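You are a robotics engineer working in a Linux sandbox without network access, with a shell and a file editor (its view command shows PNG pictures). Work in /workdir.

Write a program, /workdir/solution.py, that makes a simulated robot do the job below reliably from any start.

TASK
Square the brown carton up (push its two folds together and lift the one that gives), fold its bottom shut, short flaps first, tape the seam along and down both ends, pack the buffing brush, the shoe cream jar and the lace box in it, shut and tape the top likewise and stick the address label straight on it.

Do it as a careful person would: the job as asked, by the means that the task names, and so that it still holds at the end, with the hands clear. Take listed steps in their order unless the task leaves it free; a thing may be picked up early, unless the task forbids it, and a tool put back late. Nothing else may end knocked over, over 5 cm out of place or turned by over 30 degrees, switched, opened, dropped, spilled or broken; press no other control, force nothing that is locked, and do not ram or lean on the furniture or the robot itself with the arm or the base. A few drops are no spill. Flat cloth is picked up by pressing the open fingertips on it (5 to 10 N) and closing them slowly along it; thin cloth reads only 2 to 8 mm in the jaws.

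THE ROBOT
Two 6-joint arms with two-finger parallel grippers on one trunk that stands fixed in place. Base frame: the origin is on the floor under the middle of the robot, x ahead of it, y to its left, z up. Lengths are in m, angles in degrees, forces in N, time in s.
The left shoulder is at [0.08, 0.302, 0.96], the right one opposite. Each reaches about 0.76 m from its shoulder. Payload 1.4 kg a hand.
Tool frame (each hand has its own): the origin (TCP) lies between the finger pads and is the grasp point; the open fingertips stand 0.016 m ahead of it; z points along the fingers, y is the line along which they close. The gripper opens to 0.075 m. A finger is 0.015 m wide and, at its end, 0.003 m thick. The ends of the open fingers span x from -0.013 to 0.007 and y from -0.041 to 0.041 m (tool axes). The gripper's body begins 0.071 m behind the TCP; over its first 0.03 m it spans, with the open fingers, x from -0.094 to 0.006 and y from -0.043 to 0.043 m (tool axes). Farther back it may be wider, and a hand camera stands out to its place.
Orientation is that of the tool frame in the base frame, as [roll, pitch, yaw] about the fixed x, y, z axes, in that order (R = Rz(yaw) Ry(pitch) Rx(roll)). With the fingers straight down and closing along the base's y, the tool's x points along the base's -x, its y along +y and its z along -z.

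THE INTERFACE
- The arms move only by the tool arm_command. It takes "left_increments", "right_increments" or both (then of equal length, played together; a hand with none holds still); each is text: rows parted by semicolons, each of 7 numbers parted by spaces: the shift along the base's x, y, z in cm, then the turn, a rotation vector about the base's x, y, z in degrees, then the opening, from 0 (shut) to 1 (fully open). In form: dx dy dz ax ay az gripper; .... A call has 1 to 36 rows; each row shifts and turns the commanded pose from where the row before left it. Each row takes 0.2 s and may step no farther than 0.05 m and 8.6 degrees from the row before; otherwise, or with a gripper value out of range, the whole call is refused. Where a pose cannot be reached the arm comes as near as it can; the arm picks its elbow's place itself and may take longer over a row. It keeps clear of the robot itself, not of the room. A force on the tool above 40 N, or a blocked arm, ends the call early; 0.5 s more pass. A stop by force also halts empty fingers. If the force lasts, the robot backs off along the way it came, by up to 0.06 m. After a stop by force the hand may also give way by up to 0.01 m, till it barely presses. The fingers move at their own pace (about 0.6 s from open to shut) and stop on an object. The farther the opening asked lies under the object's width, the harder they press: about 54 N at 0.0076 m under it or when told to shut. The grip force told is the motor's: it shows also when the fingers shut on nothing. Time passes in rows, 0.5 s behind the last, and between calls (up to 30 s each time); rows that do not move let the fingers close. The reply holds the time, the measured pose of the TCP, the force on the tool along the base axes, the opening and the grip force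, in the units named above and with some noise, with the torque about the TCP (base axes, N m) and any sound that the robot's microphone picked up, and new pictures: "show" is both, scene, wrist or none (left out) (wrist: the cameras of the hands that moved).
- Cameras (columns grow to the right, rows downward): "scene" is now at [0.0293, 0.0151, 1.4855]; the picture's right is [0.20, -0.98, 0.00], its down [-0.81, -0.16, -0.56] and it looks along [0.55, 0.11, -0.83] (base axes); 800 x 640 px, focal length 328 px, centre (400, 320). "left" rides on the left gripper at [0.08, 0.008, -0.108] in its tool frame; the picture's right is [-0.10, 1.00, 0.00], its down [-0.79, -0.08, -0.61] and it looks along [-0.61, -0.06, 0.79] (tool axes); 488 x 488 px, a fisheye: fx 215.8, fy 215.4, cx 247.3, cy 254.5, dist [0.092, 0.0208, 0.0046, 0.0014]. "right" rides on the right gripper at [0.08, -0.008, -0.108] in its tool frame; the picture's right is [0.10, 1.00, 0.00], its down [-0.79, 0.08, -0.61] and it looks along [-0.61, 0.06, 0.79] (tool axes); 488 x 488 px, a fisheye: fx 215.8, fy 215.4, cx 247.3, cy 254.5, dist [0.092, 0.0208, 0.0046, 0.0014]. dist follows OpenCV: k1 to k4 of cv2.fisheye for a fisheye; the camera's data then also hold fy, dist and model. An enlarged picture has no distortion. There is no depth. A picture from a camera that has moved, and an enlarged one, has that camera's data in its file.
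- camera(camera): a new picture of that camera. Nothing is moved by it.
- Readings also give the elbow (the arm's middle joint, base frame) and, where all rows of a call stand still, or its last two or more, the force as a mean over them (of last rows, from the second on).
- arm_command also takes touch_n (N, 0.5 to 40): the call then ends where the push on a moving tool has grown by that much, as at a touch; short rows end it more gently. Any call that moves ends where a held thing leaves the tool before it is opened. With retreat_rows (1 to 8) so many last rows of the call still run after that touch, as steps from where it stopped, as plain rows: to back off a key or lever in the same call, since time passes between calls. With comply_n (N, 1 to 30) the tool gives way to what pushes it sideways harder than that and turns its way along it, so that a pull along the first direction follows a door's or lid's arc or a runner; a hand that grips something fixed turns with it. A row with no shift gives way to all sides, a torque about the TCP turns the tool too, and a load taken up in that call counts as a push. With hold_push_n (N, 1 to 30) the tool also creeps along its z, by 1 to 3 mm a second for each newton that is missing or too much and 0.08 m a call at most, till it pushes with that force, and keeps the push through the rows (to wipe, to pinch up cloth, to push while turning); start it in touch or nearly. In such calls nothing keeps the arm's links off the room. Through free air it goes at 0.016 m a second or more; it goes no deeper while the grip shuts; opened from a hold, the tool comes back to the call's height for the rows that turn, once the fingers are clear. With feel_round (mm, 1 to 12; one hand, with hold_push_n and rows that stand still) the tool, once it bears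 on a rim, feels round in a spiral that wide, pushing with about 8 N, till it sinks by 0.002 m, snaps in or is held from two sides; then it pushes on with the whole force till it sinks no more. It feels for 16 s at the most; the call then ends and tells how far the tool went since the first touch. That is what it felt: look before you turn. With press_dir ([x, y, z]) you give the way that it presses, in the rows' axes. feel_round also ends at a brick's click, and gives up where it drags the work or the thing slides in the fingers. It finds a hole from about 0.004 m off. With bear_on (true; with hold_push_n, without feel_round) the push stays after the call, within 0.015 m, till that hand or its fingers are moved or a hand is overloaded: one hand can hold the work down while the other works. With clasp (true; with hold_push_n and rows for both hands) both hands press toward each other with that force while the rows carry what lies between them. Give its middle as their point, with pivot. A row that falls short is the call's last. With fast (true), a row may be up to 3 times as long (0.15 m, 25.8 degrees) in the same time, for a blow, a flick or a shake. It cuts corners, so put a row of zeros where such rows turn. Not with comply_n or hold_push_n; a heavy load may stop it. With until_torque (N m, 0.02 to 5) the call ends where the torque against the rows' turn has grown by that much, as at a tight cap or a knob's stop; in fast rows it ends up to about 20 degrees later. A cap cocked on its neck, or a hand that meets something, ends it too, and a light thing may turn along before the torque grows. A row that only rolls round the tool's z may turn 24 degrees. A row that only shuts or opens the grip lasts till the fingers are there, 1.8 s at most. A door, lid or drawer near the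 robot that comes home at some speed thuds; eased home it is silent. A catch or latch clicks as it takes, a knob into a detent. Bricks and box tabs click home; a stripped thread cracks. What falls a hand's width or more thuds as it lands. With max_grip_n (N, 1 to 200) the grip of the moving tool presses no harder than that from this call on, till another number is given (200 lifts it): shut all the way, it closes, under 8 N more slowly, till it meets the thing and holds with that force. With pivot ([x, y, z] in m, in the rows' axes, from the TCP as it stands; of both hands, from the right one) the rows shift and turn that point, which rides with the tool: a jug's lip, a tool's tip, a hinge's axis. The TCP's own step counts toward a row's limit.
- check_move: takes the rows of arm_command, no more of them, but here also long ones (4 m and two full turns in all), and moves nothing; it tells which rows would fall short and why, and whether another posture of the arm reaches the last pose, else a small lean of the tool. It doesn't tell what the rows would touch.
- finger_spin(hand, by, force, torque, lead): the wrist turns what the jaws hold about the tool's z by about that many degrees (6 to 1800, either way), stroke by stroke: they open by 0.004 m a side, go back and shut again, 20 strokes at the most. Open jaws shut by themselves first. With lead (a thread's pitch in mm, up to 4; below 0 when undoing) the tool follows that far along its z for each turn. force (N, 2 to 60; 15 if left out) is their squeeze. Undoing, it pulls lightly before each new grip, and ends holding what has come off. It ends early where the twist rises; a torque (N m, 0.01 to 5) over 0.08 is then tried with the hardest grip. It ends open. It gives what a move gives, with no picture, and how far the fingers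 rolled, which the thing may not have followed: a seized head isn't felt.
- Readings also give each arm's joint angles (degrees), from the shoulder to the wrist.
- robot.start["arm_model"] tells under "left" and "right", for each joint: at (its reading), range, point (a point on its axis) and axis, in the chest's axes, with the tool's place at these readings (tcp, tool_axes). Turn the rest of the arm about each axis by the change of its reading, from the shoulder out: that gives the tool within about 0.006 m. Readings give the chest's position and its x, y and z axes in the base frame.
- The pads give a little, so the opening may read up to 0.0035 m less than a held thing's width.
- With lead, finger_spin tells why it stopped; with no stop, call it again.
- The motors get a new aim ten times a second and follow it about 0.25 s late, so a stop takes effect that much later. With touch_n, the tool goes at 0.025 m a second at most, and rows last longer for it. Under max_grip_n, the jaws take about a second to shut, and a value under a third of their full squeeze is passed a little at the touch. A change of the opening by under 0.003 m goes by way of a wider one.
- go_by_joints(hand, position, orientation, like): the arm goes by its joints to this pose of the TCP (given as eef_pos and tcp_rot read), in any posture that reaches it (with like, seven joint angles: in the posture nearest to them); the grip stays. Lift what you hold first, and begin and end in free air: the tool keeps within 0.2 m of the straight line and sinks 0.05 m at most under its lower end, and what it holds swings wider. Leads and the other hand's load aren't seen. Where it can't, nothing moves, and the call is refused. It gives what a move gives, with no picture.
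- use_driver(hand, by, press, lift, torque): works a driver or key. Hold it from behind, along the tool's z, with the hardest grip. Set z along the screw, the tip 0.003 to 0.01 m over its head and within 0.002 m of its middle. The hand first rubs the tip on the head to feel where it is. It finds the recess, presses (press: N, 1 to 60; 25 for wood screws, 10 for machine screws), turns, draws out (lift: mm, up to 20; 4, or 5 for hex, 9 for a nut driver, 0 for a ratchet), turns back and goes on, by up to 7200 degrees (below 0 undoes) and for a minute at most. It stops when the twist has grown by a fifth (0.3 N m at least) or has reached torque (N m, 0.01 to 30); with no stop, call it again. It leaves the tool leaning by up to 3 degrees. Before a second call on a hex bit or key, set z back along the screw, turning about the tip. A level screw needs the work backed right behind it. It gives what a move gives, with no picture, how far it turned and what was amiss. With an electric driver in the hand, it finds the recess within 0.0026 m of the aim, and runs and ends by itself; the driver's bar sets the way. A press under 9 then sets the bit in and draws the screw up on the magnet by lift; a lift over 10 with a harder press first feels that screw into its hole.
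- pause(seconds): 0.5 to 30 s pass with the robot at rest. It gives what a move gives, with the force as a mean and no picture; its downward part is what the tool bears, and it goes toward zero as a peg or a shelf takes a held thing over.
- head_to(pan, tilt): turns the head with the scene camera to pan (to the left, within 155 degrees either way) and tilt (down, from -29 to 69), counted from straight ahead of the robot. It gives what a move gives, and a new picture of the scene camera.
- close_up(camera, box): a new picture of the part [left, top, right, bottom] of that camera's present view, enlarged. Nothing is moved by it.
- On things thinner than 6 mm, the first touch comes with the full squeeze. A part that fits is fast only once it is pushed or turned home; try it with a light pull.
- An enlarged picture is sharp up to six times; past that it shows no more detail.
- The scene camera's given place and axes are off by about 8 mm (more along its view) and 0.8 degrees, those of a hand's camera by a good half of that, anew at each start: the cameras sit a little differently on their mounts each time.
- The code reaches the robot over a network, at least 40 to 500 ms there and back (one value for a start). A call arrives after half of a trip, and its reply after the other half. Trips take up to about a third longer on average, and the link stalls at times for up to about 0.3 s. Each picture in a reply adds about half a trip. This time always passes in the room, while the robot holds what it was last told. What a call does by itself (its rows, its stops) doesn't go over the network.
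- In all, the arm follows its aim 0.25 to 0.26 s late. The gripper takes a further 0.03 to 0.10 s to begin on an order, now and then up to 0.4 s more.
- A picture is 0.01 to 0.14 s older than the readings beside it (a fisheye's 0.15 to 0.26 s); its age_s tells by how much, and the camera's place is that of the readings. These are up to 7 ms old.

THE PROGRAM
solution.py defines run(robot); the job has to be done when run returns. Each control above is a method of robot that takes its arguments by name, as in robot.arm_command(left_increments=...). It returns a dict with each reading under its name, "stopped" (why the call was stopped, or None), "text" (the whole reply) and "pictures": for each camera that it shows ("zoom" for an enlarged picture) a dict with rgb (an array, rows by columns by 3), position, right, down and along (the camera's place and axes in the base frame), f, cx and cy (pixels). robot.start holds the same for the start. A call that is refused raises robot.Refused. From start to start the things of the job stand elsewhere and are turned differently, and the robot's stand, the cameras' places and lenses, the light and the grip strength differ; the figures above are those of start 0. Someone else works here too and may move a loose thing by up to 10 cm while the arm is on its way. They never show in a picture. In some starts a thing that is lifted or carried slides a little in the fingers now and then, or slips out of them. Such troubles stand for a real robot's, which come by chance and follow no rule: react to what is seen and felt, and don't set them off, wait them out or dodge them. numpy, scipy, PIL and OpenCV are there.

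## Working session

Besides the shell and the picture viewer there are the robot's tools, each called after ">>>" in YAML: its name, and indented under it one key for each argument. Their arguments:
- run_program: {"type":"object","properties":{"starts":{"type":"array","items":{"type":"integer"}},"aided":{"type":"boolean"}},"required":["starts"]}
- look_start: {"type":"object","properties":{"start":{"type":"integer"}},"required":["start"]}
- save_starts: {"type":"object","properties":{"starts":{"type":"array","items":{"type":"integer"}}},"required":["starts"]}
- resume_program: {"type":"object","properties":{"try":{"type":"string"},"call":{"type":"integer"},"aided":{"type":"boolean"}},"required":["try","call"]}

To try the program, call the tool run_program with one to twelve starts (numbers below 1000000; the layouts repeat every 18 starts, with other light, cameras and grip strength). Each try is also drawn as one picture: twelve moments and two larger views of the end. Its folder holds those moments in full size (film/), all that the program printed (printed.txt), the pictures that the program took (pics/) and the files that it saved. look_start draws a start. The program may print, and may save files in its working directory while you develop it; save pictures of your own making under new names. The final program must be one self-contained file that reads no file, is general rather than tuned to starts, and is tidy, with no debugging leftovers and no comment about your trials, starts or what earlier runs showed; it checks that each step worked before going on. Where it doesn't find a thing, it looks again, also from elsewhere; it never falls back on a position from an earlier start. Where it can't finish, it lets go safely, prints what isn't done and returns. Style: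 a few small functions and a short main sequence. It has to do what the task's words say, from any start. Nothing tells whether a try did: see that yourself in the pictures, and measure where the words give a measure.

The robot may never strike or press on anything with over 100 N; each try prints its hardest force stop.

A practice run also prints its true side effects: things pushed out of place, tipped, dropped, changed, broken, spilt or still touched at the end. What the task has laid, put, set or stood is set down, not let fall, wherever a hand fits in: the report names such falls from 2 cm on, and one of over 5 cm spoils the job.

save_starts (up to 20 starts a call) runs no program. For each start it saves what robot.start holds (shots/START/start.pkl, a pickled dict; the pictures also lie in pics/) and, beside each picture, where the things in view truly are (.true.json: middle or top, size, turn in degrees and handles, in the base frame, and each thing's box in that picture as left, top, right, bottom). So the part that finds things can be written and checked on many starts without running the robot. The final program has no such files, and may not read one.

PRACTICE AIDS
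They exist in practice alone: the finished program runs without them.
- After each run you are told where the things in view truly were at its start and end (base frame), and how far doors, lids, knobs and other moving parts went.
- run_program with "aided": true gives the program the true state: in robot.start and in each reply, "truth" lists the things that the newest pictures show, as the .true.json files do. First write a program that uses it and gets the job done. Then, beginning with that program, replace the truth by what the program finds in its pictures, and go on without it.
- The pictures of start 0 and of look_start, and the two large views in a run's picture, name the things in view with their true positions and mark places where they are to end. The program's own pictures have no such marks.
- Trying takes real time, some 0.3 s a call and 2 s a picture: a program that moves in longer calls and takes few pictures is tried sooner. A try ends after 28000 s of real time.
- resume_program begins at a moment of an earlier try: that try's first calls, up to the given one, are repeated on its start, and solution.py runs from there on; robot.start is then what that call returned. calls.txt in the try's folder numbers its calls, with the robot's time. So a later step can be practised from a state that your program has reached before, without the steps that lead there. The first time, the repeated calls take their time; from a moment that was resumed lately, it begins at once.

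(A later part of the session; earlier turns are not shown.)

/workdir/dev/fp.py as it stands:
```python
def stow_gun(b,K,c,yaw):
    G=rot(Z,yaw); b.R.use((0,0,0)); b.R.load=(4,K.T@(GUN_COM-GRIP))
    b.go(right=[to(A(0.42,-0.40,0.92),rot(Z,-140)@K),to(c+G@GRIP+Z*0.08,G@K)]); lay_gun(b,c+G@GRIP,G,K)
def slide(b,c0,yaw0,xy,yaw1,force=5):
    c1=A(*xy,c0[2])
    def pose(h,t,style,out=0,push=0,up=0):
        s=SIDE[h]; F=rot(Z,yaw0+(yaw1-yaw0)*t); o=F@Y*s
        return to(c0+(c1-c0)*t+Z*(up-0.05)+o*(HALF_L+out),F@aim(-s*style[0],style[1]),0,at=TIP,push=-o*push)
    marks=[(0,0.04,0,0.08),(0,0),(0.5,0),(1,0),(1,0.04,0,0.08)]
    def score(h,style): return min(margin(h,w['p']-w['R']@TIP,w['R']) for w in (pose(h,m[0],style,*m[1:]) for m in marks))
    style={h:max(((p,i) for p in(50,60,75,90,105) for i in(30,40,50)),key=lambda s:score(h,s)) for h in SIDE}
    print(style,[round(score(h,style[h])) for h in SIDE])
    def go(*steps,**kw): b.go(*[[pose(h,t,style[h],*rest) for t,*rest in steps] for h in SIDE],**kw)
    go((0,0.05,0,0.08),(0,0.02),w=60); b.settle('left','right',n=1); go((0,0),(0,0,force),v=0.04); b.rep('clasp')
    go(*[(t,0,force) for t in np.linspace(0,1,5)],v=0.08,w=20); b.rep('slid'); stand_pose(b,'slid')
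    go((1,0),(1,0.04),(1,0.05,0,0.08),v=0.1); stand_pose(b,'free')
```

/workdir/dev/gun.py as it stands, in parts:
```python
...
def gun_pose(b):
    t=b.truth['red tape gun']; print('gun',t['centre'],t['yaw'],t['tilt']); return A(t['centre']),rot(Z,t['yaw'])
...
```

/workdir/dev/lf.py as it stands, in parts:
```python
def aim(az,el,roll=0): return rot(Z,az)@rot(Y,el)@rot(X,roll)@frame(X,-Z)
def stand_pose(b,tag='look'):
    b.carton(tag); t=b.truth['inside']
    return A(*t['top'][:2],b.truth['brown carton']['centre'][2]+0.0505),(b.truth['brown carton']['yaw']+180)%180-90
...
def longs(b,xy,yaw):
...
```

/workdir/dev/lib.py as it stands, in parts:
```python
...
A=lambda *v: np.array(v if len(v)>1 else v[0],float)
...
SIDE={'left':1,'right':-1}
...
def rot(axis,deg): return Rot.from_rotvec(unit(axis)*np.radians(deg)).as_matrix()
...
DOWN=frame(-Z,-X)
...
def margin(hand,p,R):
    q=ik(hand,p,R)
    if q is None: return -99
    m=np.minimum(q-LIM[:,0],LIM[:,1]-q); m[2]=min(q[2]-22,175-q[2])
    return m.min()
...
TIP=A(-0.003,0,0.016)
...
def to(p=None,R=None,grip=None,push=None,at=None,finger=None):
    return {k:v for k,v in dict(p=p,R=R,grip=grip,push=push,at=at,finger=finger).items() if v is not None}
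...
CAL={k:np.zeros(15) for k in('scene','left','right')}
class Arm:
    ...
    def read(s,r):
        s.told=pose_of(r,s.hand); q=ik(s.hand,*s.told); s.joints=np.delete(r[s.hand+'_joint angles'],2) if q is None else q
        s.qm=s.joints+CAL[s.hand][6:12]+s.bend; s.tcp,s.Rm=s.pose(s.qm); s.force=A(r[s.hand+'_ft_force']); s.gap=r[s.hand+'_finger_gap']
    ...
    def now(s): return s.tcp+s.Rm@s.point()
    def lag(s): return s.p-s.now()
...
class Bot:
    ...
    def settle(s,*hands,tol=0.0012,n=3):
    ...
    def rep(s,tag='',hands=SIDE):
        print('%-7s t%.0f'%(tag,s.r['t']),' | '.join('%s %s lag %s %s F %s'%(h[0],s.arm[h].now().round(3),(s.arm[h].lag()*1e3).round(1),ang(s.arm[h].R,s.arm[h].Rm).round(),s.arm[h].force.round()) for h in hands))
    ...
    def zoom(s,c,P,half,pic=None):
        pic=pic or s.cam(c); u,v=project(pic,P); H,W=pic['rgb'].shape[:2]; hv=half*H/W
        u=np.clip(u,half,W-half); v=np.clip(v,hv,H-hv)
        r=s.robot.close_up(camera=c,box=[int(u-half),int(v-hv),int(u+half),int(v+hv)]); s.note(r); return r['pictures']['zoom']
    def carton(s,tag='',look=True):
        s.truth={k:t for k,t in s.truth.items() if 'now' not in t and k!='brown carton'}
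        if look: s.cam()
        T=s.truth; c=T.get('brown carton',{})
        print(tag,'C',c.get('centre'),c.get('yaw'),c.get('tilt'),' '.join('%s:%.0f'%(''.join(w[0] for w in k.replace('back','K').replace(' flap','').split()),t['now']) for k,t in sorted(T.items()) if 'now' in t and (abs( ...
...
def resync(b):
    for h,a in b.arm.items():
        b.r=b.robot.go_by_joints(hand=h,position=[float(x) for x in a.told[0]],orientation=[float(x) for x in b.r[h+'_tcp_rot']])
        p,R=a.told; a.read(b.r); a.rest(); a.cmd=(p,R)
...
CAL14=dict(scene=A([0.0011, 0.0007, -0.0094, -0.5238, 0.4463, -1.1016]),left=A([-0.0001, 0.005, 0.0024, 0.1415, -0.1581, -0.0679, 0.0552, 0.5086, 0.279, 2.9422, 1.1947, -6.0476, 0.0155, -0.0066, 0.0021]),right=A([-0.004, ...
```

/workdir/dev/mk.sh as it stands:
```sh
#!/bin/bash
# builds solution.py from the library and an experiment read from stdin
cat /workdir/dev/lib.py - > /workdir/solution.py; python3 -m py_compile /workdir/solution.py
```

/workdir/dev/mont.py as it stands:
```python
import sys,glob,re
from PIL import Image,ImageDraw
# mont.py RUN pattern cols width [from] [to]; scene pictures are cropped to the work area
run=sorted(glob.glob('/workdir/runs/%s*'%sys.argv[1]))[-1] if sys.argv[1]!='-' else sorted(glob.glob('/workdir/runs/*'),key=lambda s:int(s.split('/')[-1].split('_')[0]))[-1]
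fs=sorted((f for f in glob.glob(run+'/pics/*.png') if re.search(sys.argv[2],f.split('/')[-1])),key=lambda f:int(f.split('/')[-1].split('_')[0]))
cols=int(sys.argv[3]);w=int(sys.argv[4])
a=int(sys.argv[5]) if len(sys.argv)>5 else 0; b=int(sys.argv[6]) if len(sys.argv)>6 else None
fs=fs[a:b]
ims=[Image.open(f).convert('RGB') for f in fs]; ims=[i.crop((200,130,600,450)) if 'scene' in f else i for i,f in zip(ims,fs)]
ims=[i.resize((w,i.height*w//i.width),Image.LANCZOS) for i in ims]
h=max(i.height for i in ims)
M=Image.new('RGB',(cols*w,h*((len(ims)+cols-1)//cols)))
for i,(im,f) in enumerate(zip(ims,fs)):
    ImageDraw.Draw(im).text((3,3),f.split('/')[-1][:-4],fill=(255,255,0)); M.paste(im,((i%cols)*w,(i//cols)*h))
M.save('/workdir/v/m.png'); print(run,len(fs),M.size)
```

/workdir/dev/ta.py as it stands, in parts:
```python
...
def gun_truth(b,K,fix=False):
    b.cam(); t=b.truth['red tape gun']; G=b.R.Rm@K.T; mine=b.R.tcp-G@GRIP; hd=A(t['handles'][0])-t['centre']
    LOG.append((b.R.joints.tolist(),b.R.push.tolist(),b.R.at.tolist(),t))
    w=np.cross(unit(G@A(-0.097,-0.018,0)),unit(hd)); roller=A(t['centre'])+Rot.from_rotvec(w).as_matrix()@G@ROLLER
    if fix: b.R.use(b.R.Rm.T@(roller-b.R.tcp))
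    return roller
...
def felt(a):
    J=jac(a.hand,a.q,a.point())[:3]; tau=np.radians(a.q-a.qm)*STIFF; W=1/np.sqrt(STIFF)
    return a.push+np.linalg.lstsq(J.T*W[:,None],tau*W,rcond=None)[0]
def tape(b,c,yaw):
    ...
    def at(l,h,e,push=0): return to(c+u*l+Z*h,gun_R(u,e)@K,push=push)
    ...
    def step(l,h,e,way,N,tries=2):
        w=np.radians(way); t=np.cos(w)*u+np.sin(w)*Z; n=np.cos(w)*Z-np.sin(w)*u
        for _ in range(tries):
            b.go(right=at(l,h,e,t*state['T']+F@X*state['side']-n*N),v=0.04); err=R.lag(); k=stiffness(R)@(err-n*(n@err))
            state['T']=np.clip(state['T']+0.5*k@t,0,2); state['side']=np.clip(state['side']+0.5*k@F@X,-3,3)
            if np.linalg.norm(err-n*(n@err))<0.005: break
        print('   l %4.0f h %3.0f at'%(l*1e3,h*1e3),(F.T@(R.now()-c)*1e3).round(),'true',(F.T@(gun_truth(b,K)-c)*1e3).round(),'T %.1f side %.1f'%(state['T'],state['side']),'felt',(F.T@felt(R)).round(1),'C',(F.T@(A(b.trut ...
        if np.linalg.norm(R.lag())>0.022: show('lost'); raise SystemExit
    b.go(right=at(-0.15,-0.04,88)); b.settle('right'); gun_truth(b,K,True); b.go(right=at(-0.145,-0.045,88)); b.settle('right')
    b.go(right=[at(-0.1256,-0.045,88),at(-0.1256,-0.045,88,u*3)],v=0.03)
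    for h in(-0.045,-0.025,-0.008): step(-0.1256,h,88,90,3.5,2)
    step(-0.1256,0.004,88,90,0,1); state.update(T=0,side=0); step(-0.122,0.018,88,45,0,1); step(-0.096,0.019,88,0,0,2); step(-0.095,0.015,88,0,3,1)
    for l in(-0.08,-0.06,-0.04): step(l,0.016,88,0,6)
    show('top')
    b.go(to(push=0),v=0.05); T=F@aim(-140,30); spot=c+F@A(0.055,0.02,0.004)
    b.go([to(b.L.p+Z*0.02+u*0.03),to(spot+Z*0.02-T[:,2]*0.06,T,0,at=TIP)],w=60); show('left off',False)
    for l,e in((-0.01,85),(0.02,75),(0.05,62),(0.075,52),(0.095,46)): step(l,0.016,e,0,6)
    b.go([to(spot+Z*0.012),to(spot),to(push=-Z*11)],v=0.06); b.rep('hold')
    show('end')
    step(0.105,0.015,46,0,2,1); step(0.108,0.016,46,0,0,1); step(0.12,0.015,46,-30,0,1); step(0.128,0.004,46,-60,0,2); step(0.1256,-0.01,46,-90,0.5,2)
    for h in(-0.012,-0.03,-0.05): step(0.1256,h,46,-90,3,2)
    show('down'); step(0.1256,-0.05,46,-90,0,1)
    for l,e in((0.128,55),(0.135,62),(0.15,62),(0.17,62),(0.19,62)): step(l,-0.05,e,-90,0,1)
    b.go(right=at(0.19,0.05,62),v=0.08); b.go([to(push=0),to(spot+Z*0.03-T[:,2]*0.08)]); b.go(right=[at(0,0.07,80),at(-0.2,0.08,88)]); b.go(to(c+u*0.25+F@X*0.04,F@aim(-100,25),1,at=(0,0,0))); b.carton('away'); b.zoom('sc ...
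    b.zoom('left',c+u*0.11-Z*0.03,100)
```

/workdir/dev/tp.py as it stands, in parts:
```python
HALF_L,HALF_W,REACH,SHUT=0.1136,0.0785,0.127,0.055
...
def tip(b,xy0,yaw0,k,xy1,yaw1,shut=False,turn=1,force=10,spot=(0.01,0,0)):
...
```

View /workdir/runs/062_start14/film.png

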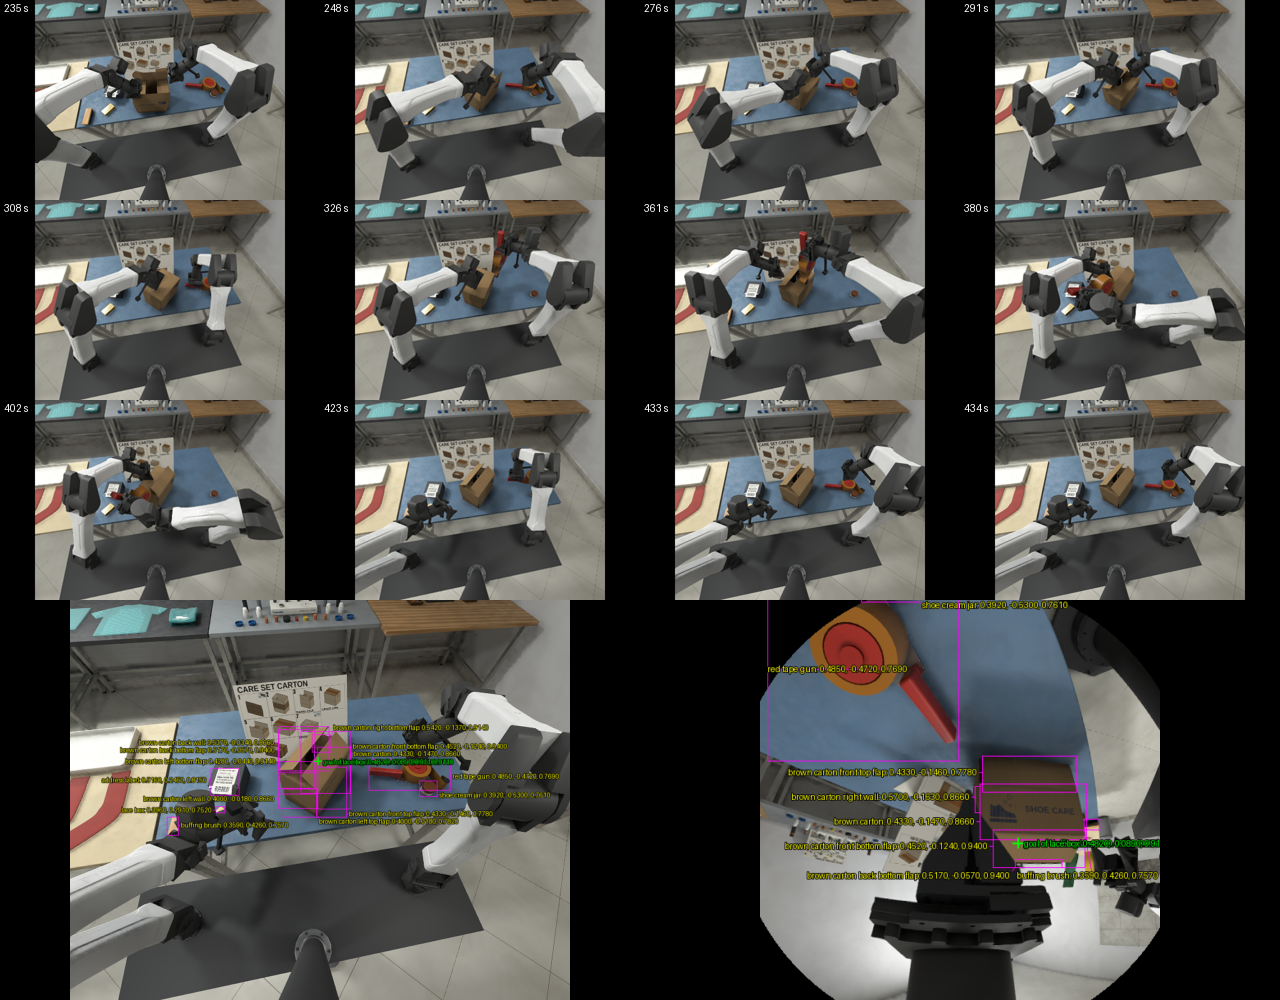

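```bash
cd /workdir; python3 - <<'E'
s=open('dev/ta.py').read()
i=s.index("        print('   l %4.0f"); j=s.index("        if np.linalg.norm(R.lag())>0.022")
s=s[:i]+"        print('   l %4.0f h %3.0f at'%(l*1e3,h*1e3),(F.T@(R.now()-c)*1e3).round(),'T %.1f side %.1f'%(state['T'],state['side']),'felt',(F.T@felt(R)).round(1))\n"+s[j:]
s=s.replace("b.go(right=at(-0.15,-0.04,88)); b.settle('right'); gun_truth(b,K,True); b.go(right=at(-0.145,-0.045,88)); b.settle('right')",
"b.go(right=[at(-0.175,0.03,88),at(-0.16,-0.04,88)]); b.settle('right'); gun_truth(b,K,True); b.go(right=at(-0.145,-0.045,88)); b.settle('right'); print('moved',stand_pose(b),c,yaw)")
i=s.index("    for l,e in((0.128,55)")
s=s[:i]+"""    b.go([to(push=0),to(spot+Z*0.03-T[:,2]*0.08),to(A(0.42,0.2,0.97),aim(-40,60))],w=60)
    for l,e in((0.135,55),(0.16,55),(0.19,55),(0.21,55)): step(l,-0.05,e,-90,0,1)
    b.go(right=at(0.19,0.05,62),v=0.08); b.go(right=[at(0,0.07,80),at(-0.2,0.08,88)]); b.carton('away'); b.zoom('scene',c,75,b.last)
    return K
"""
open('dev/ta.py','w').write(s)
s=open('dev/fp.py').read()
s=s.replace("""    def pose(h,t,style,out=0,push=0,up=0):
        s=SIDE[h]; F=rot(Z,yaw0+(yaw1-yaw0)*t); o=F@Y*s
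        return to(c0+(c1-c0)*t+Z*(up-0.05)+o*(HALF_L+out),F@aim(-s*style[0],style[1]),0,at=TIP,push=-o*push)""",
"""    def pose(h,t,style,out=0,push=0,back=0):
        s=SIDE[h]; F=rot(Z,yaw0+(yaw1-yaw0)*t); o=F@Y*s; T=F@aim(-s*style[0],style[1])
        return to(c0+(c1-c0)*t-Z*0.05+o*(HALF_L+out)-T[:,2]*back,T,0,at=TIP,push=-o*push)""")
s=s.replace("(0,0.04,0,0.08)","(0,0.02,0,0.08)").replace("(1,0.04,0,0.08)","(1,0.02,0,0.08)").replace("(0,0.05,0,0.08)","(0,0.02,0,0.08)").replace("(1,0.04),(1,0.05,0,0.08)","(1,0.02),(1,0.02,0,0.08)")
open('dev/fp.py','w').write(s)
E
cat > /tmp/t.py <<'E'
import os; os.chdir('/workdir')
for f in('lib','lf','gun','tp','fp'): exec(open('dev/%s.py'%f).read())
for cz in(0.9165,0.8435):
  c0=A(0.46,-0.11,cz); c1=A(0.40,0,cz); yaw0=47; yaw1=0
  def pose(h,t,style,out=0,push=0,back=0):
        s=SIDE[h]; F=rot(Z,yaw0+(yaw1-yaw0)*t); o=F@Y*s; T=F@aim(-s*style[0],style[1])
        return to(c0+(c1-c0)*t-Z*0.05+o*(HALF_L+out)-T[:,2]*back,T,0,at=TIP,push=-o*push)
  marks=[(0,0.02,0,0.08),(0,0),(0.5,0),(1,0),(1,0.02,0,0.08)]
  def score(h,style): return min(margin(h,w['p']-w['R']@TIP,w['R']) for w in (pose(h,m[0],style,*m[1:]) for m in marks))
  for h in SIDE:
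    print(h); 
    for i in(20,30,40,50): print(i,[round(score(h,(p,i))) for p in(30,40,50,60,75,90,105)])
E
python3 /tmp/t.py
```

```text
left
20 [0, 3, 10, 19, 17, -2, -23]
30 [13, 16, 22, 27, 28, 15, -8]
40 [27, 29, 34, 37, 39, 26, 5]
50 [25, 37, 46, 49, 42, 27, 10]
right
20 [0, -99, -99, -99, -99, -99, -99]
30 [13, -99, -99, -99, -99, -99, -99]
40 [18, -13, -99, -99, -99, -99, -99]
50 [14, -99, -99, -99, -99, -99, -99]
left
20 [-13, -2, 5, 6, 9, -2, -23]
30 [3, 6, 13, 22, 21, 15, -8]
40 [15, 18, 23, 30, 32, 26, 5]
50 [29, 31, 35, 40, 44, 34, 15]
right
20 [-13, -99, -99, -99, -99, -99, -99]
30 [3, 1, -99, -99, -99, -99, -99]
40 [15, 9, -99, -99, -99, -99, -99]
50 [29, 13, -99, -99, -99, -99, -99]
```

```bash
cd /workdir; sed -i 's/-Z\*0.05+o\*(HALF_L+out)-T/-Z*0.05-F@X*0.05+o*(HALF_L+out)-T/' /tmp/t.py dev/fp.py; python3 /tmp/t.py; sed -i 's/for p in(50,60,75,90,105) for i in(30,40,50)/for p in(40,50,60) for i in(30,40,50)/' dev/fp.py
(cat dev/lf.py dev/gun.py dev/ta.py dev/tp.py dev/fp.py; cat <<'E'
def run(robot):
    CAL.update(CAL14); b=Bot(robot); resync(b); b.truth.setdefault('red tape gun',dict(centre=[0.491,-0.479,0.769],yaw=-105,tilt=0))
    longs(b,(0.45,-0.11),42); c,yaw=stand_pose(b); b.rep()
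    if b.truth['back bottom flap']['now']<88: return
    K=tape(b,c,yaw); print('TAPED')
    stow_gun(b,K,A(0.491,-0.479,0.769),-105)
    b.go(right=to(A(0.40,-0.38,0.95),aim(45,60),0,at=TIP),w=70)
    c,yaw=stand_pose(b); slide(b,c,yaw,(0.40,0),0)
    c,yaw=stand_pose(b); tip(b,c[:2],yaw,1,(0.40,0),0,shut=True)
    b.carton('k2'); print(b.truth['inside'],b.truth['brown carton'])
    tip(b,b.truth['inside']['top'][:2],0,2,(0.40,0),0,shut=True)
E
) | dev/mk.sh
```

```text
left
20 [-5, -4, 2, 12, 14, -6, -25]
30 [8, 9, 14, 20, 23, 12, -9]
40 [16, 22, 26, 29, 33, 25, 5]
50 [17, 30, 36, 39, 43, 29, 15]
right
20 [-5, -99, -99, -99, -99, -99, -99]
30 [8, -16, -99, -99, -99, -99, -99]
40 [15, -6, -99, -99, -99, -99, -99]
50 [15, -1, -99, -99, -99, -99, -99]
left
20 [-82, -36, -6, 2, 2, -6, -25]
30 [-6, -4, 2, 12, 19, 12, -9]
40 [7, 9, 13, 20, 27, 25, 5]
50 [21, 22, 25, 29, 37, 35, 16]
right
20 [-82, -36, -99, -99, -99, -99, -99]
30 [-6, -4, -99, -99, -99, -99, -99]
40 [7, 9, -18, -99, -99, -99, -99]
50 [21, 15, -2, -99, -99, -99, -99]
```

```bash
cd /workdir; sed -i 's/for p in(40,50,60) for i in(30,40,50)/for p in(30,40,50,60) for i in(30,40,50,60)/' dev/fp.py solution.py
```

```text
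(no output)
```

>>> resume_program:
  try: "050_start14"
  call: 117
  aided: true

```text
start 14: the program ran to its end; ended at 475 s after 160 calls; force stops 1, the hardest at 41 N; side effects: none; picture: runs/063_start14/film.png
truly, at the start (base frame, m): buffing brush middle [0.392, 0.166, 0.757], turned -3.0 degrees; brown carton inside top [0.372, -0.023, 0.818], turned -85.0 degrees; shoe cream jar middle [0.402, -0.534, 0.76], turned -166.0 degrees; lace box middle [0.396, 0.291, 0.752], turned 132.0 degrees; address label middle [0.518, 0.237, 0.815], turned -98.0 degrees; brown carton back bottom flap middle [0.341, -0.176, 0.751], turned to 0.0 degrees (shut 90.0, open 0.0); brown carton front bottom flap middle [0.328, -0.027, 0.742], turned to 0.0 degrees (shut 90.0, open 0.0); brown carton left bottom flap middle [0.329, 0.009, 0.748], turned to 0.0 degrees (shut 90.0, open 0.0); brown carton back wall middle [0.429, -0.169, 0.751], turned to 178.0 degrees (shut 90.0, open 0.0); brown carton left wall middle [0.413, 0.016, 0.748], turned to 2.0 degrees (shut 90.0, open 0.0); brown carton back top flap middle [0.518, -0.161, 0.751], turned to 0.0 degrees (shut 90.0, open 0.0); brown carton front top flap middle [0.505, -0.012, 0.742], turned to 0.0 degrees (shut 90.0, open 0.0); brown carton left top flap middle [0.498, 0.023, 0.748], turned to 0.0 degrees (shut 90.0, open 0.0); label feeder middle [0.543, 0.233, 0.777], turned -98.0 degrees; red tape gun middle [0.556, -0.381, 0.769], turned 8.0 degrees; leaflet middle [0.736, -0.05, 0.873], turned -89.0 degrees
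truly, at the end (base frame, m): brown carton middle [0.488, -0.006, 0.792], turned -93.0 degrees; buffing brush middle [0.359, 0.426, 0.757], turned -6.0 degrees; shoe cream jar middle [0.392, -0.531, 0.761], turned -166.0 degrees; lace box middle [0.405, 0.299, 0.752], turned 126.0 degrees; address label middle [0.516, 0.245, 0.815], turned -103.0 degrees; brown carton right top flap middle [0.405, -0.114, 0.877], turned to -0.0 degrees (shut 90.0, open 0.0); brown carton right wall middle [0.405, -0.114, 0.792], turned to 88.9 degrees (shut 90.0, open 0.0); brown carton left top flap middle [0.417, 0.108, 0.877], turned to 1.5 degrees (shut 90.0, open 0.0); brown carton left wall middle [0.417, 0.109, 0.792], turned to 88.9 degrees (shut 90.0, open 0.0); brown carton right bottom flap middle [0.406, -0.076, 0.746], turned to 89.9 degrees (shut 90.0, open 0.0); brown carton left bottom flap middle [0.416, 0.071, 0.746], turned to 89.9 degrees (shut 90.0, open 0.0); brown carton back top flap middle [0.335, 0.0, 0.881], turned to 1.3 degrees (shut 90.0, open 0.0); brown carton back wall middle [0.334, 0.0, 0.792], turned to 91.1 degrees (shut 90.0, open 0.0); label feeder middle [0.542, 0.24, 0.777], turned -103.0 degrees; brown carton back bottom flap middle [0.372, -0.002, 0.742], turned to 90.0 degrees (shut 90.0, open 0.0); brown carton front top flap middle [0.488, -0.006, 0.881], turned to -0.1 degrees (shut 90.0, open 0.0)
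truly, parts that move: brown carton back bottom flap turns from 90 (shut) to 0 (open) degrees: 0 at the start, 0 to 90.4 on the way, 90 at the end; brown carton front bottom flap turns from 90 (shut) to 0 (open) degrees: 0 at the start, -0.5 to 90.4 on the way, 90.2 at the end; brown carton left bottom flap turns from 90 (shut) to 0 (open) degrees: 0 at the start, 0 to 91.7 on the way, 89.9 at the end; brown carton back wall turns from 90 (shut) to 0 (open) degrees: 178 at the start, 90.5 to 178 on the way, 91.1 at the end; brown carton left wall turns from 90 (shut) to 0 (open) degrees: 2 at the start, 2 to 89.5 on the way, 88.9 at the end; brown carton back top flap turns from 90 (shut) to 0 (open) degrees: 0 at the start, -0.5 to 1.9 on the way, 1.3 at the end; brown carton front top flap turns from 90 (shut) to 0 (open) degrees: 0 at the start, -0.2 to 2.5 on the way, -0.1 at the end; brown carton left top flap turns from 90 (shut) to 0 (open) degrees: 0 at the start, 0 to 3.4 on the way, 1.5 at the end
w:89 rb:90 rw:89
look C [0.327, -0.002, 0.866] -90.0 90 Kb:90 Kw:91 fb:90 lb:90 lw:89 rb:90 rw:89
{'left': (30, 55), 'right': (30, 55)} [22, 23]
beside  t435 l [0.402 0.137 0.852] lag [ 0.6 -0.5  4.9] [-0. -1. -0.] F [ 2. -1. -5.] | r [ 0.403 -0.14   0.857] lag [-0.3 -0.5  0.1] [-0. -0.  0.] F [-1. -0.  2.]
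clasp   t438 l [0.405 0.117 0.853] lag [-1.9 -5.1  4.3] [-1. -0. -1.] F [ 1. 13.  3.] | r [ 0.407 -0.121  0.854] lag [-3.7  5.2  3.3] [0. 1. 2.] F [ -1. -15.  -0.]
turned C [0.403, -0.002, 0.906] -91.0 175 Kb:90 Kw:91 fb:90 lb:90 lw:89 rb:90 rw:89
        t443 l [0.393 0.118 0.841] lag [-3.4 -4.2 -4.1] [ 0.  1. -0.] F [-4. 11.  1.] | r [ 0.384 -0.119  0.823] lag [ 5.6  5.6 13.7] [ 3.  1. -2.] F [ -7. -12.   1.]
down C [0.408, 0.006, 0.895] -89.0 180 Kb:90 Kt:1 Kw:91 fb:90 lb:90 lw:89 rb:90 rw:89
        t445 l [0.393 0.12  0.822] lag [-3.1 -6.8 -6. ] [ 1.  1. -1.] F [-5. 11.  5.] | r [ 0.392 -0.116  0.82 ] lag [-1.6  2.5 -4.5] [-1.  1.  0.] F [ -4. -11.   5.]
free C [0.409, 0.006, 0.895] -89.0 180 Kt:1 Kw:91 fb:90 lb:90 lw:89 rb:90 rw:89
k2 C [0.409, 0.006, 0.895] -89.0 180 Kt:1 Kw:91 fb:90 lb:90 lw:89 rb:90 rw:89
{'name': 'brown carton inside', 'top': [0.403, -0.002, 0.911], 'size': [0.208, 0.138], 'yaw': -90.0} {'name': 'brown carton', 'centre': [0.409, 0.006, 0.895], 'size': [0.22, 0.101, 0.004], 'yaw': -89.0, 'tilt': 180, 'foot_top_z': [0.894, 0.897]}
{'left': (35, 65), 'right': (35, 65)} [19, 19]
beside  t457 l [0.401 0.135 0.831] lag [ -7.8   1.4 -12.9] [-0.  6.  1.] F [ 3.  0. 10.] | r [ 0.396 -0.141  0.819] lag [-2.6 -0.1 -0.1] [-0.  1.  0.] F [ 1. -0.  0.]
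clasp   t460 l [0.394 0.118 0.813] lag [-0.7 -6.9  5.8] [-1. -1. -2.] F [-1. 11.  5.] | r [ 0.392 -0.116  0.818] lag [1.4 0.9 0.7] [-0.  1.  0.] F [ -0. -12.   3.]
turned C [0.495, 0.016, 0.817] -99.0 90 Kt:1 Kw:91 fb:90 lb:90 lw:89 rb:90 rw:89
        t465 l [0.436 0.12  0.885] lag [-35.6  -6.4 -61.7] [ 6.  9. -4.] F [-0. 12. 27.] | r [ 0.394 -0.099  0.821] lag [  5.8 -15.1   2. ] [-1.  1. -2.] F [-4.  1.  3.]
   >> t467 ['stopped in row 3 (left hand): the force on the tool passed its limit at 41 N (the readings are from after the stop); the commanded pose is now the measured one']
down C [0.498, 0.016, 0.809] -99.0 90 Kt:1 Kw:91 fb:90 lb:90 lt:3 lw:89 rb:90 rw:89
        t467 l [0.444 0.123 0.899] lag [0. 0. 0.] [0. 0. 0.] F [-2. -0.  5.] | r [ 0.399 -0.098  0.819] lag [0. 0. 0.] [0. 0. 0.] F [ 2. -4.  1.]
free C [0.488, -0.006, 0.792] -93.0 90 Kb:90 Kt:1 Kw:91 lb:90 lt:2 lw:89 rb:90 rw:89
```

```bash
cd /workdir; cut -c1-200 runs/063_start14/printed.txt | head -90
```

```text
look C [0.33, -0.028, 0.866] -95.0 90 Kw:93 lb:85 lw:87 rb:97 rw:87
pinch   t244 l [0.337 0.04  0.976] lag [-0.4  0.8 -1.2] [ 0.  0. -0.] F [-1.  0. -1.]
look C [0.39, -0.16, 0.866] -48.0 90 Kw:93 lb:85 lw:87 rb:88 rw:87
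roll15 C [0.39, -0.161, 0.867] -49.0 90 Kt:1 Kw:92 fb:13 lb:85 lw:88 rb:88 rw:88
roll30 C [0.39, -0.161, 0.867] -48.0 90 Kt:1 Kw:91 fb:28 lb:86 lw:89 rb:88 rw:89
roll42 C [0.391, -0.161, 0.866] -48.0 90 Kt:1 Kw:91 fb:41 lb:87 lw:89 rb:88 rw:89
let go C [0.391, -0.161, 0.866] -47.0 90 Kw:91 fb:19 lb:85 lw:89 rb:88 rw:89
look C [0.391, -0.161, 0.866] -47.0 90 Kw:91 fb:19 lb:85 lw:89 rb:88 rw:89
near C [0.396, -0.164, 0.866] -46.0 90 Kt:2 Kw:90 fb:90 lb:90 lw:90 rb:90 rw:90
        t270 l [ 0.462 -0.007  0.976] lag [-4.2 -0.  -1.5] [ 0.  0. -0.] F [-3.  2. -0.] | r [ 0.492 -0.18   0.927] lag [-2.9  0.2 -6.1] [0. 1. 0.] F [-1. -1. 13.]
roll15 C [0.396, -0.164, 0.866] -46.0 90 Kb:14 Kt:2 Kw:90 fb:90 lb:90 lw:90 rb:90 rw:90
roll30 C [0.396, -0.164, 0.866] -46.0 90 Kb:28 Kt:2 Kw:91 fb:90 lb:90 lw:89 rb:90 rw:89
roll42 C [0.396, -0.164, 0.866] -46.0 90 Kb:41 Kt:2 Kw:91 fb:90 lb:90 lw:89 rb:90 rw:89
let go C [0.396, -0.164, 0.866] -46.0 90 Kb:18 Kt:2 Kw:91 fb:90 lb:90 lw:89 rb:90 rw:89
look C [0.396, -0.164, 0.866] -46.0 90 Kb:18 Kt:2 Kw:91 fb:90 lb:90 lw:89 rb:90 rw:89
by      t286 l [ 0.476 -0.026  0.977] lag [-1.   0.8  1.1] [ 0. -0. -0.] F [ 2. -2.  2.] | r [ 0.492 -0.18   0.927] lag [-3.  -0.2 -6.1] [-0.  1.  0.] F [-0. -0. 14.]
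   hook 30 [57. 44. 52.] [-7.  1.  2.]
    C [0.396, -0.164, 0.866] -46.0 90 Kb:26 Kt:2 Kw:91 fb:90 lb:90 lw:89 rb:90 rw:89
   hook 45 [45. 43. 47.] [-8.  2. -2.]
    C [0.394, -0.166, 0.866] -46.0 90 Kb:39 Kw:91 fb:90 ft:2 lb:90 lw:89 rb:90 rw:89
   hook 60 [35. 43. 37.] [-8.  2. -3.]
    C [0.394, -0.166, 0.866] -46.0 90 Kb:56 Kw:91 fb:90 ft:2 lb:90 lw:89 rb:90 rw:89
   hook 75 [25. 42. 17.] [-6.  3.  3.]
    C [0.394, -0.166, 0.866] -46.0 90 Kb:81 Kw:91 fb:90 ft:2 lb:90 lw:89 rb:90 rw:89
   hook 90 [24. 42.  9.] [-7.  3. -5.]
    C [0.394, -0.166, 0.866] -46.0 90 Kb:90 Kw:91 fb:90 ft:2 lb:90 lw:89 rb:90 rw:89
held C [0.394, -0.166, 0.866] -46.0 90 Kb:90 Kw:91 fb:90 ft:2 lb:91 lw:89 rb:91 rw:89
        t297 l [ 0.427 -0.077  0.925] lag [-7.4 -1.7 -4.6] [-0.  1. -1.] F [ 0.  1. 17.] | r [ 0.491 -0.182  0.927] lag [-1.7  1.6 -6.1] [0. 1. 1.] F [-1. -1. 15.]
alone C [0.394, -0.166, 0.866] -46.0 90 Kb:90 Kw:91 fb:90 ft:2 lb:92 lw:89 rb:91 rw:89
        t302 l [ 0.427 -0.077  0.925] lag [-7.2 -2.  -4.6] [-0.  1. -1.] F [-1.  1. 18.] | r [ 0.348 -0.332  1.002] lag [ 2.5  1.8 -1.8] [ 0. -0. -0.] F [1. 0. 2.]
look C [0.394, -0.166, 0.866] -46.0 90 Kb:90 Kw:91 fb:90 ft:2 lb:92 lw:89 rb:91 rw:89
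        t302 l [ 0.427 -0.077  0.925] lag [-7.2 -2.  -4.6] [-0.  1. -1.] F [-1.  1. 18.] | r [ 0.348 -0.332  1.002] lag [ 2.5  1.8 -1.8] [ 0. -0. -0.] F [1. 0. 2.]
gun [0.491, -0.479, 0.769] -105.0 0
margin 35.52707636551888 28.1074358260732
at      t312 r [ 0.486 -0.429  0.767] lag [ 0.2 -0.2 -0.3] [0. 0. 0.] F [ 0. -1.  1.]
gap 0.0219 51.9 [-2.3, -0.3, 2.3]
look C [0.394, -0.167, 0.866] -45.0 90 Kb:90 Kw:91 fb:90 ft:2 lb:92 lw:89 rb:91 rw:89
moved (array([ 0.449 , -0.113 ,  0.9165]), 45.0) [ 0.449  -0.113   0.9165] 44.0
   >> t335 ['heard: rip']
   l -126 h -45 at [   3. -129.  -40.] T 0.0 side 0.2 felt [ 0.4  3.6 -0.9]
   >> t338 ['heard: rip']
   l -126 h -25 at [   2. -129.  -22.] T 0.0 side 0.1 felt [ 0.1  3.6 -0.3]
   >> t339 ['heard: rip']
   l -126 h  -8 at [   3. -129.   -6.] T 0.0 side -0.1 felt [-0.3  3.6  0. ]
   l -126 h   4 at [   3. -128.    6.] T 0.0 side -0.5 felt [-0.9  0.1  0.1]
   l -122 h  18 at [   1. -121.   19.] T 0.0 side -0.1 felt [-0.3 -0.1 -0.1]
   l  -96 h  19 at [  2. -96.  22.] T 0.0 side -0.5 felt [-0.1 -0.1 -0.4]
   >> t345 ['heard: rip']
   l  -95 h  15 at [  0. -94.  16.] T 0.0 side -0.5 felt [-0.3 -0.1 -3.3]
   >> t346 ['heard: rip']
   l  -80 h  16 at [  0. -85.  17.] T 0.4 side -0.3 felt [-0.1  0.5 -6.2]
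   >> t349 ['heard: rip']
   l  -60 h  16 at [  1. -65.  18.] T 0.5 side -0.4 felt [-0.1  0.7 -6.3]
   >> t350 ['heard: rip']
   l  -40 h  16 at [ -0. -41.  18.] T 0.6 side -0.4 felt [ 0.3  0.6 -6.7]
top C [0.394, -0.167, 0.866] -45.0 90 Kb:90 Kw:91 fb:90 ft:2 lb:92 lw:89 rb:91 rw:89
left off C [0.394, -0.167, 0.866] -45.0 90 Kb:90 Kw:91 fb:90 lb:91 lw:89 rb:91 rw:89
   >> t359 ['heard: rip']
   l  -10 h  16 at [ -1. -10.  19.] T 0.6 side -0.1 felt [ 1.2  0.6 -7.6]
   >> t360 ['heard: rip']
   l   20 h  16 at [ 1. 22. 18.] T 0.5 side -0.2 felt [ 0.4  0.3 -6.7]
   >> t362 ['heard: rip']
   l   50 h  16 at [ 1. 52. 18.] T 0.4 side -0.2 felt [ 0.7 -0.1 -7. ]
   >> t364 ['heard: rip']
   l   75 h  16 at [ 1. 73. 17.] T 0.8 side -0.7 felt [-0.7  0.8 -5.8]
   >> t365 ['heard: rip']
   l   95 h  16 at [-0. 94. 17.] T 0.9 side -0.9 felt [-0.7  0.8 -6.2]
hold    t368 l [ 0.479 -0.065  0.929] lag [-4.8  4.6 -8.4] [1. 1. 0.] F [ 0.  1. 13.] | r [ 0.384 -0.045  0.934] lag [-0.6  0.7 -1. ] [-0.  0.  0.] F [ 1. -2.  4.]
end C [0.394, -0.166, 0.866] -45.0 90 Kb:90 Kw:91 fb:90 ft:2 lb:90 lw:89 rb:90 rw:89
   >> t371 ['heard: rip']
   l  105 h  15 at [  0. 106.  14.] T 0.9 side -0.9 felt [-1.1  1.  -1.8]
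   l  108 h  16 at [ -1. 112.  13.] T 0.2 side -0.0 felt [-0.3  0.1 -0. ]
   l  120 h  15 at [  2. 124.  15.] T 0.1 side -0.3 felt [ 0.5 -0.5 -0.5]
   l  128 h   4 at [  2. 132.   9.] T 0.1 side -0.6 felt [ 1.6 -1.5 -1.9]
   l  126 h -10 at [  0. 128.  -7.] T 0.6 side -0.1 felt [ 1.2 -1.8 -1.6]
   l  126 h -12 at [  1. 129. -12.] T 0.4 side -0.4 felt [ 0.6 -3.8 -1.1]
   l  126 h -30 at [  2. 129. -28.] T 0.3 side -0.8 felt [ 0.  -3.6 -1. ]
   >> t380 ['heard: snap, rip']
   l  126 h -50 at [  3. 130. -49.] T 0.0 side -1.4 felt [-0.4 -3.6 -0.7]
down C [0.394, -0.166, 0.866] -45.0 90 Kb:90 Kw:91 fb:90 ft:2 lb:90 lw:89 rb:90 rw:89
   l  126 h -50 at [ -1. 127. -52.] T 0.0 side -1.5 felt [-1.  -0.4 -0.1]
   l  135 h -50 at [ -7. 131. -53.] T 0.8 side -0.1 felt [ 0.1 -0.4 -0.8]
   l  160 h -50 at [ -5. 162. -56.] T 0.6 side 0.1 felt [ 0.8 -0.6 -0.7]
   l  190 h -50 at [  0. 192. -50.] T 0.6 side 0.1 felt [ 0.6 -0.4 -1. ]
   l  210 h -50 at [ -0. 210. -51.] T 0.4 side -0.0 felt [-0.2  0.1 -0.2]
   >> t395 ['heard: snap']
away C [0.395, -0.167, 0.866] -45.0 90 Kb:90 Kw:91 lb:90 lw:89 rb:90 rw:89
TAPED
over    t407 r [ 0.487 -0.428  0.781] lag [-1.  -0.8  1. ] [-0.  0. -0.] F [-1. -0. -2.]
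gun [0.49, -0.479, 0.785] -106.0 1
```

```bash
cd /workdir; sed -n 91,110p runs/063_start14/printed.txt | cut -c1-200; ls runs/063_start14/pics | grep png | tr '\n' ' '; python3 dev/mont.py 063_start14 'zoom' 3 600 -4
```

```text
laid    t408 r [ 0.484 -0.427  0.767] lag [ 2.  -1.6 -0.3] [-0. -1. -0.] F [-2.  0.  2.]
look C [0.395, -0.167, 0.866] -45.0 90 Kw:91 fb:90 ft:2 lb:90 lw:89 rb:90 rw:89
{'left': (60, 60), 'right': (30, 40)} [40, 20]
clasp   t420 l [ 0.327 -0.057  0.864] lag [  7.1 -11.1   2.6] [-2. -2.  0.] F [-10.  12.   1.] | r [ 0.504 -0.239  0.863] lag [-9.5 10.1  3.8] [1. 1. 1.] F [11. -8. -0.]
slid    t424 l [0.353 0.127 0.865] lag [ -2.7 -13.3   1.7] [-2. -0. -2.] F [-2.  9. -1.] | r [ 0.356 -0.128  0.867] lag [-5.7 14.4 -0.4] [1. 1. 3.] F [  2. -11.  -0.]
slid C [0.329, -0.003, 0.867] -90.0 90 Kb:90 Kw:91 fb:90 lb:90 lw:89 rb:90 rw:89
free C [0.327, -0.002, 0.866] -90.0 90 Kb:90 Kw:91 fb:90 lb:90 lw:89 rb:90 rw:89
look C [0.327, -0.002, 0.866] -90.0 90 Kb:90 Kw:91 fb:90 lb:90 lw:89 rb:90 rw:89
{'left': (30, 55), 'right': (30, 55)} [22, 23]
beside  t435 l [0.402 0.137 0.852] lag [ 0.6 -0.5  4.9] [-0. -1. -0.] F [ 2. -1. -5.] | r [ 0.403 -0.14   0.857] lag [-0.3 -0.5  0.1] [-0. -0.  0.] F [-1. -0.  2.]
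clasp   t438 l [0.405 0.117 0.853] lag [-1.9 -5.1  4.3] [-1. -0. -1.] F [ 1. 13.  3.] | r [ 0.407 -0.121  0.854] lag [-3.7  5.2  3.3] [0. 1. 2.] F [ -1. -15.  -0.]
turned C [0.403, -0.002, 0.906] -91.0 175 Kb:90 Kw:91 fb:90 lb:90 lw:89 rb:90 rw:89
        t443 l [0.393 0.118 0.841] lag [-3.4 -4.2 -4.1] [ 0.  1. -0.] F [-4. 11.  1.] | r [ 0.384 -0.119  0.823] lag [ 5.6  5.6 13.7] [ 3.  1. -2.] F [ -7. -12.   1.]
down C [0.408, 0.006, 0.895] -89.0 180 Kb:90 Kt:1 Kw:91 fb:90 lb:90 lw:89 rb:90 rw:89
        t445 l [0.393 0.12  0.822] lag [-3.1 -6.8 -6. ] [ 1.  1. -1.] F [-5. 11.  5.] | r [ 0.392 -0.116  0.82 ] lag [-1.6  2.5 -4.5] [-1.  1.  0.] F [ -4. -11.   5.]
free C [0.409, 0.006, 0.895] -89.0 180 Kt:1 Kw:91 fb:90 lb:90 lw:89 rb:90 rw:89
k2 C [0.409, 0.006, 0.895] -89.0 180 Kt:1 Kw:91 fb:90 lb:90 lw:89 rb:90 rw:89
{'name': 'brown carton inside', 'top': [0.403, -0.002, 0.911], 'size': [0.208, 0.138], 'yaw': -90.0} {'name': 'brown carton', 'centre': [0.409, 0.006, 0.895], 'size': [0.22, 0.101, 0.004], 'yaw': -89.
{'left': (35, 65), 'right': (35, 65)} [19, 19]
beside  t457 l [0.401 0.135 0.831] lag [ -7.8   1.4 -12.9] [-0.  6.  1.] F [ 3.  0. 10.] | r [ 0.396 -0.141  0.819] lag [-2.6 -0.1 -0.1] [-0.  1.  0.] F [ 1. -0.  0.]
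149_scene.png 156_scene.png 158_scene.png 160_scene.png 162_scene.png 166_scene.png 167_scene.png 172_scene.png 174_scene.png 176_scene.png 178_scene.png 182_scene.png 183_scene.png 187_scene.png 189_scene.png 191_scene.png 193_scene.png 195_scene.png 197_scene.png 199_scene.png 200_zoom.png 201_scene.png 203_scene.png 216_scene.png 221_scene.png 236_scene.png 237_zoom.png 240_scene.png 247_scene.png 248_zoom.png 257_scene.png 258_zoom.png 267_scene.png 268_zoom.png 272_scene.png 277_scene.png 282_scene.png 284_scene.png 285_scene.png 291_scene.png 293_scene.png 296_scene.png 297_scene.png 303_scene.png 305_scene.png 308_scene.png /workdir/runs/063_start14 4 (1800, 960)
```

View /workdir/v/m.png

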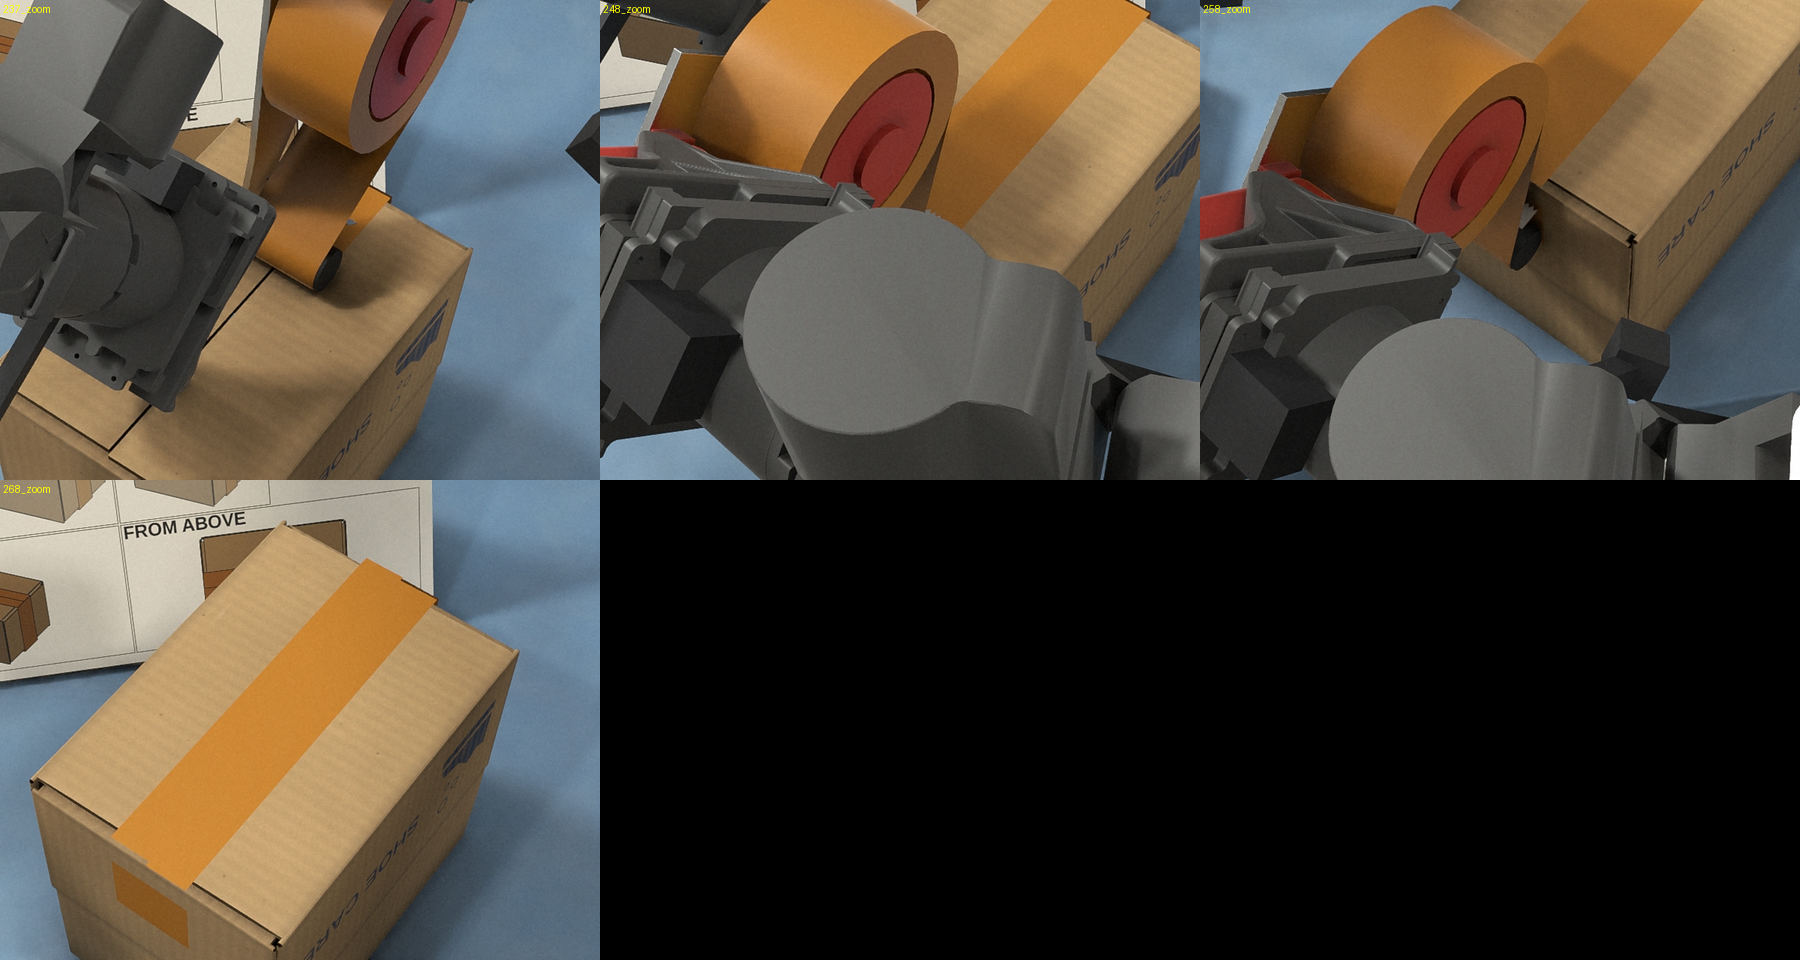

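```bash
cd /workdir; cat dev/rect.py; (cat dev/lf.py dev/gun.py; cat <<'E'
def run(robot):
    import pickle
    CAL.update(CAL14); b=Bot(robot); out=[]
    c,G=gun_pose(b); nose=c+G@A(0.12,-0.03,0)
    for p,R in((A(0.50,-0.42,0.93),aim(10,35)),(A(0.52,-0.33,0.93),aim(-15,35))):
        b.go(right=to(p,R,1,at=(0,0,0))); b.settle('right',n=1); z=b.zoom('right',nose,70); out.append((b.R.joints,z))
    b.go(right=to(A(0.3,-0.5,0.95),DOWN)); out.append((None,b.zoom('scene',nose,50))); pickle.dump(out,open('gun.pkl','wb'))
E
) | dev/mk.sh
```

```text
import sys,pickle,glob; sys.path.insert(0,'dev')
from lib import *
def rectify(pic,o,ex,ey,w,h,res):
    """image with ex to the right, ey up; o at the centre"""
    u,v=np.meshgrid((np.arange(int(w/res))-w/res/2)*res,(h/res/2-np.arange(int(h/res)))*res)
    uv=project(pic,o+u[...,None]*ex+v[...,None]*ey).astype(np.float32)
    return cv2.remap(pic['rgb'],uv[...,0],uv[...,1],cv2.INTER_LINEAR)
def grid(im,res,step=0.02):
    im=im.copy();H,W=im.shape[:2]
    for k in range(-20,21):
        x=int(W/2+k*step/res);y=int(H/2-k*step/res)
        if 0<=x<W: im[::3,x]=255; cv2.putText(im,str(int(k*step*1000)),(x+1,10),0,0.35,(255,255,0))
        if 0<=y<H: im[y,::3]=255; cv2.putText(im,str(int(k*step*1000)),(0,y-1),0,0.35,(255,255,0))
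    return im
def last_run(): return sorted(glob.glob('/workdir/runs/*'),key=lambda s:int(s.split('/')[-1].split('_')[0]))[-1]
def save(im,f='v/a.png'): cv2.imwrite(f,im[...,::-1])
```

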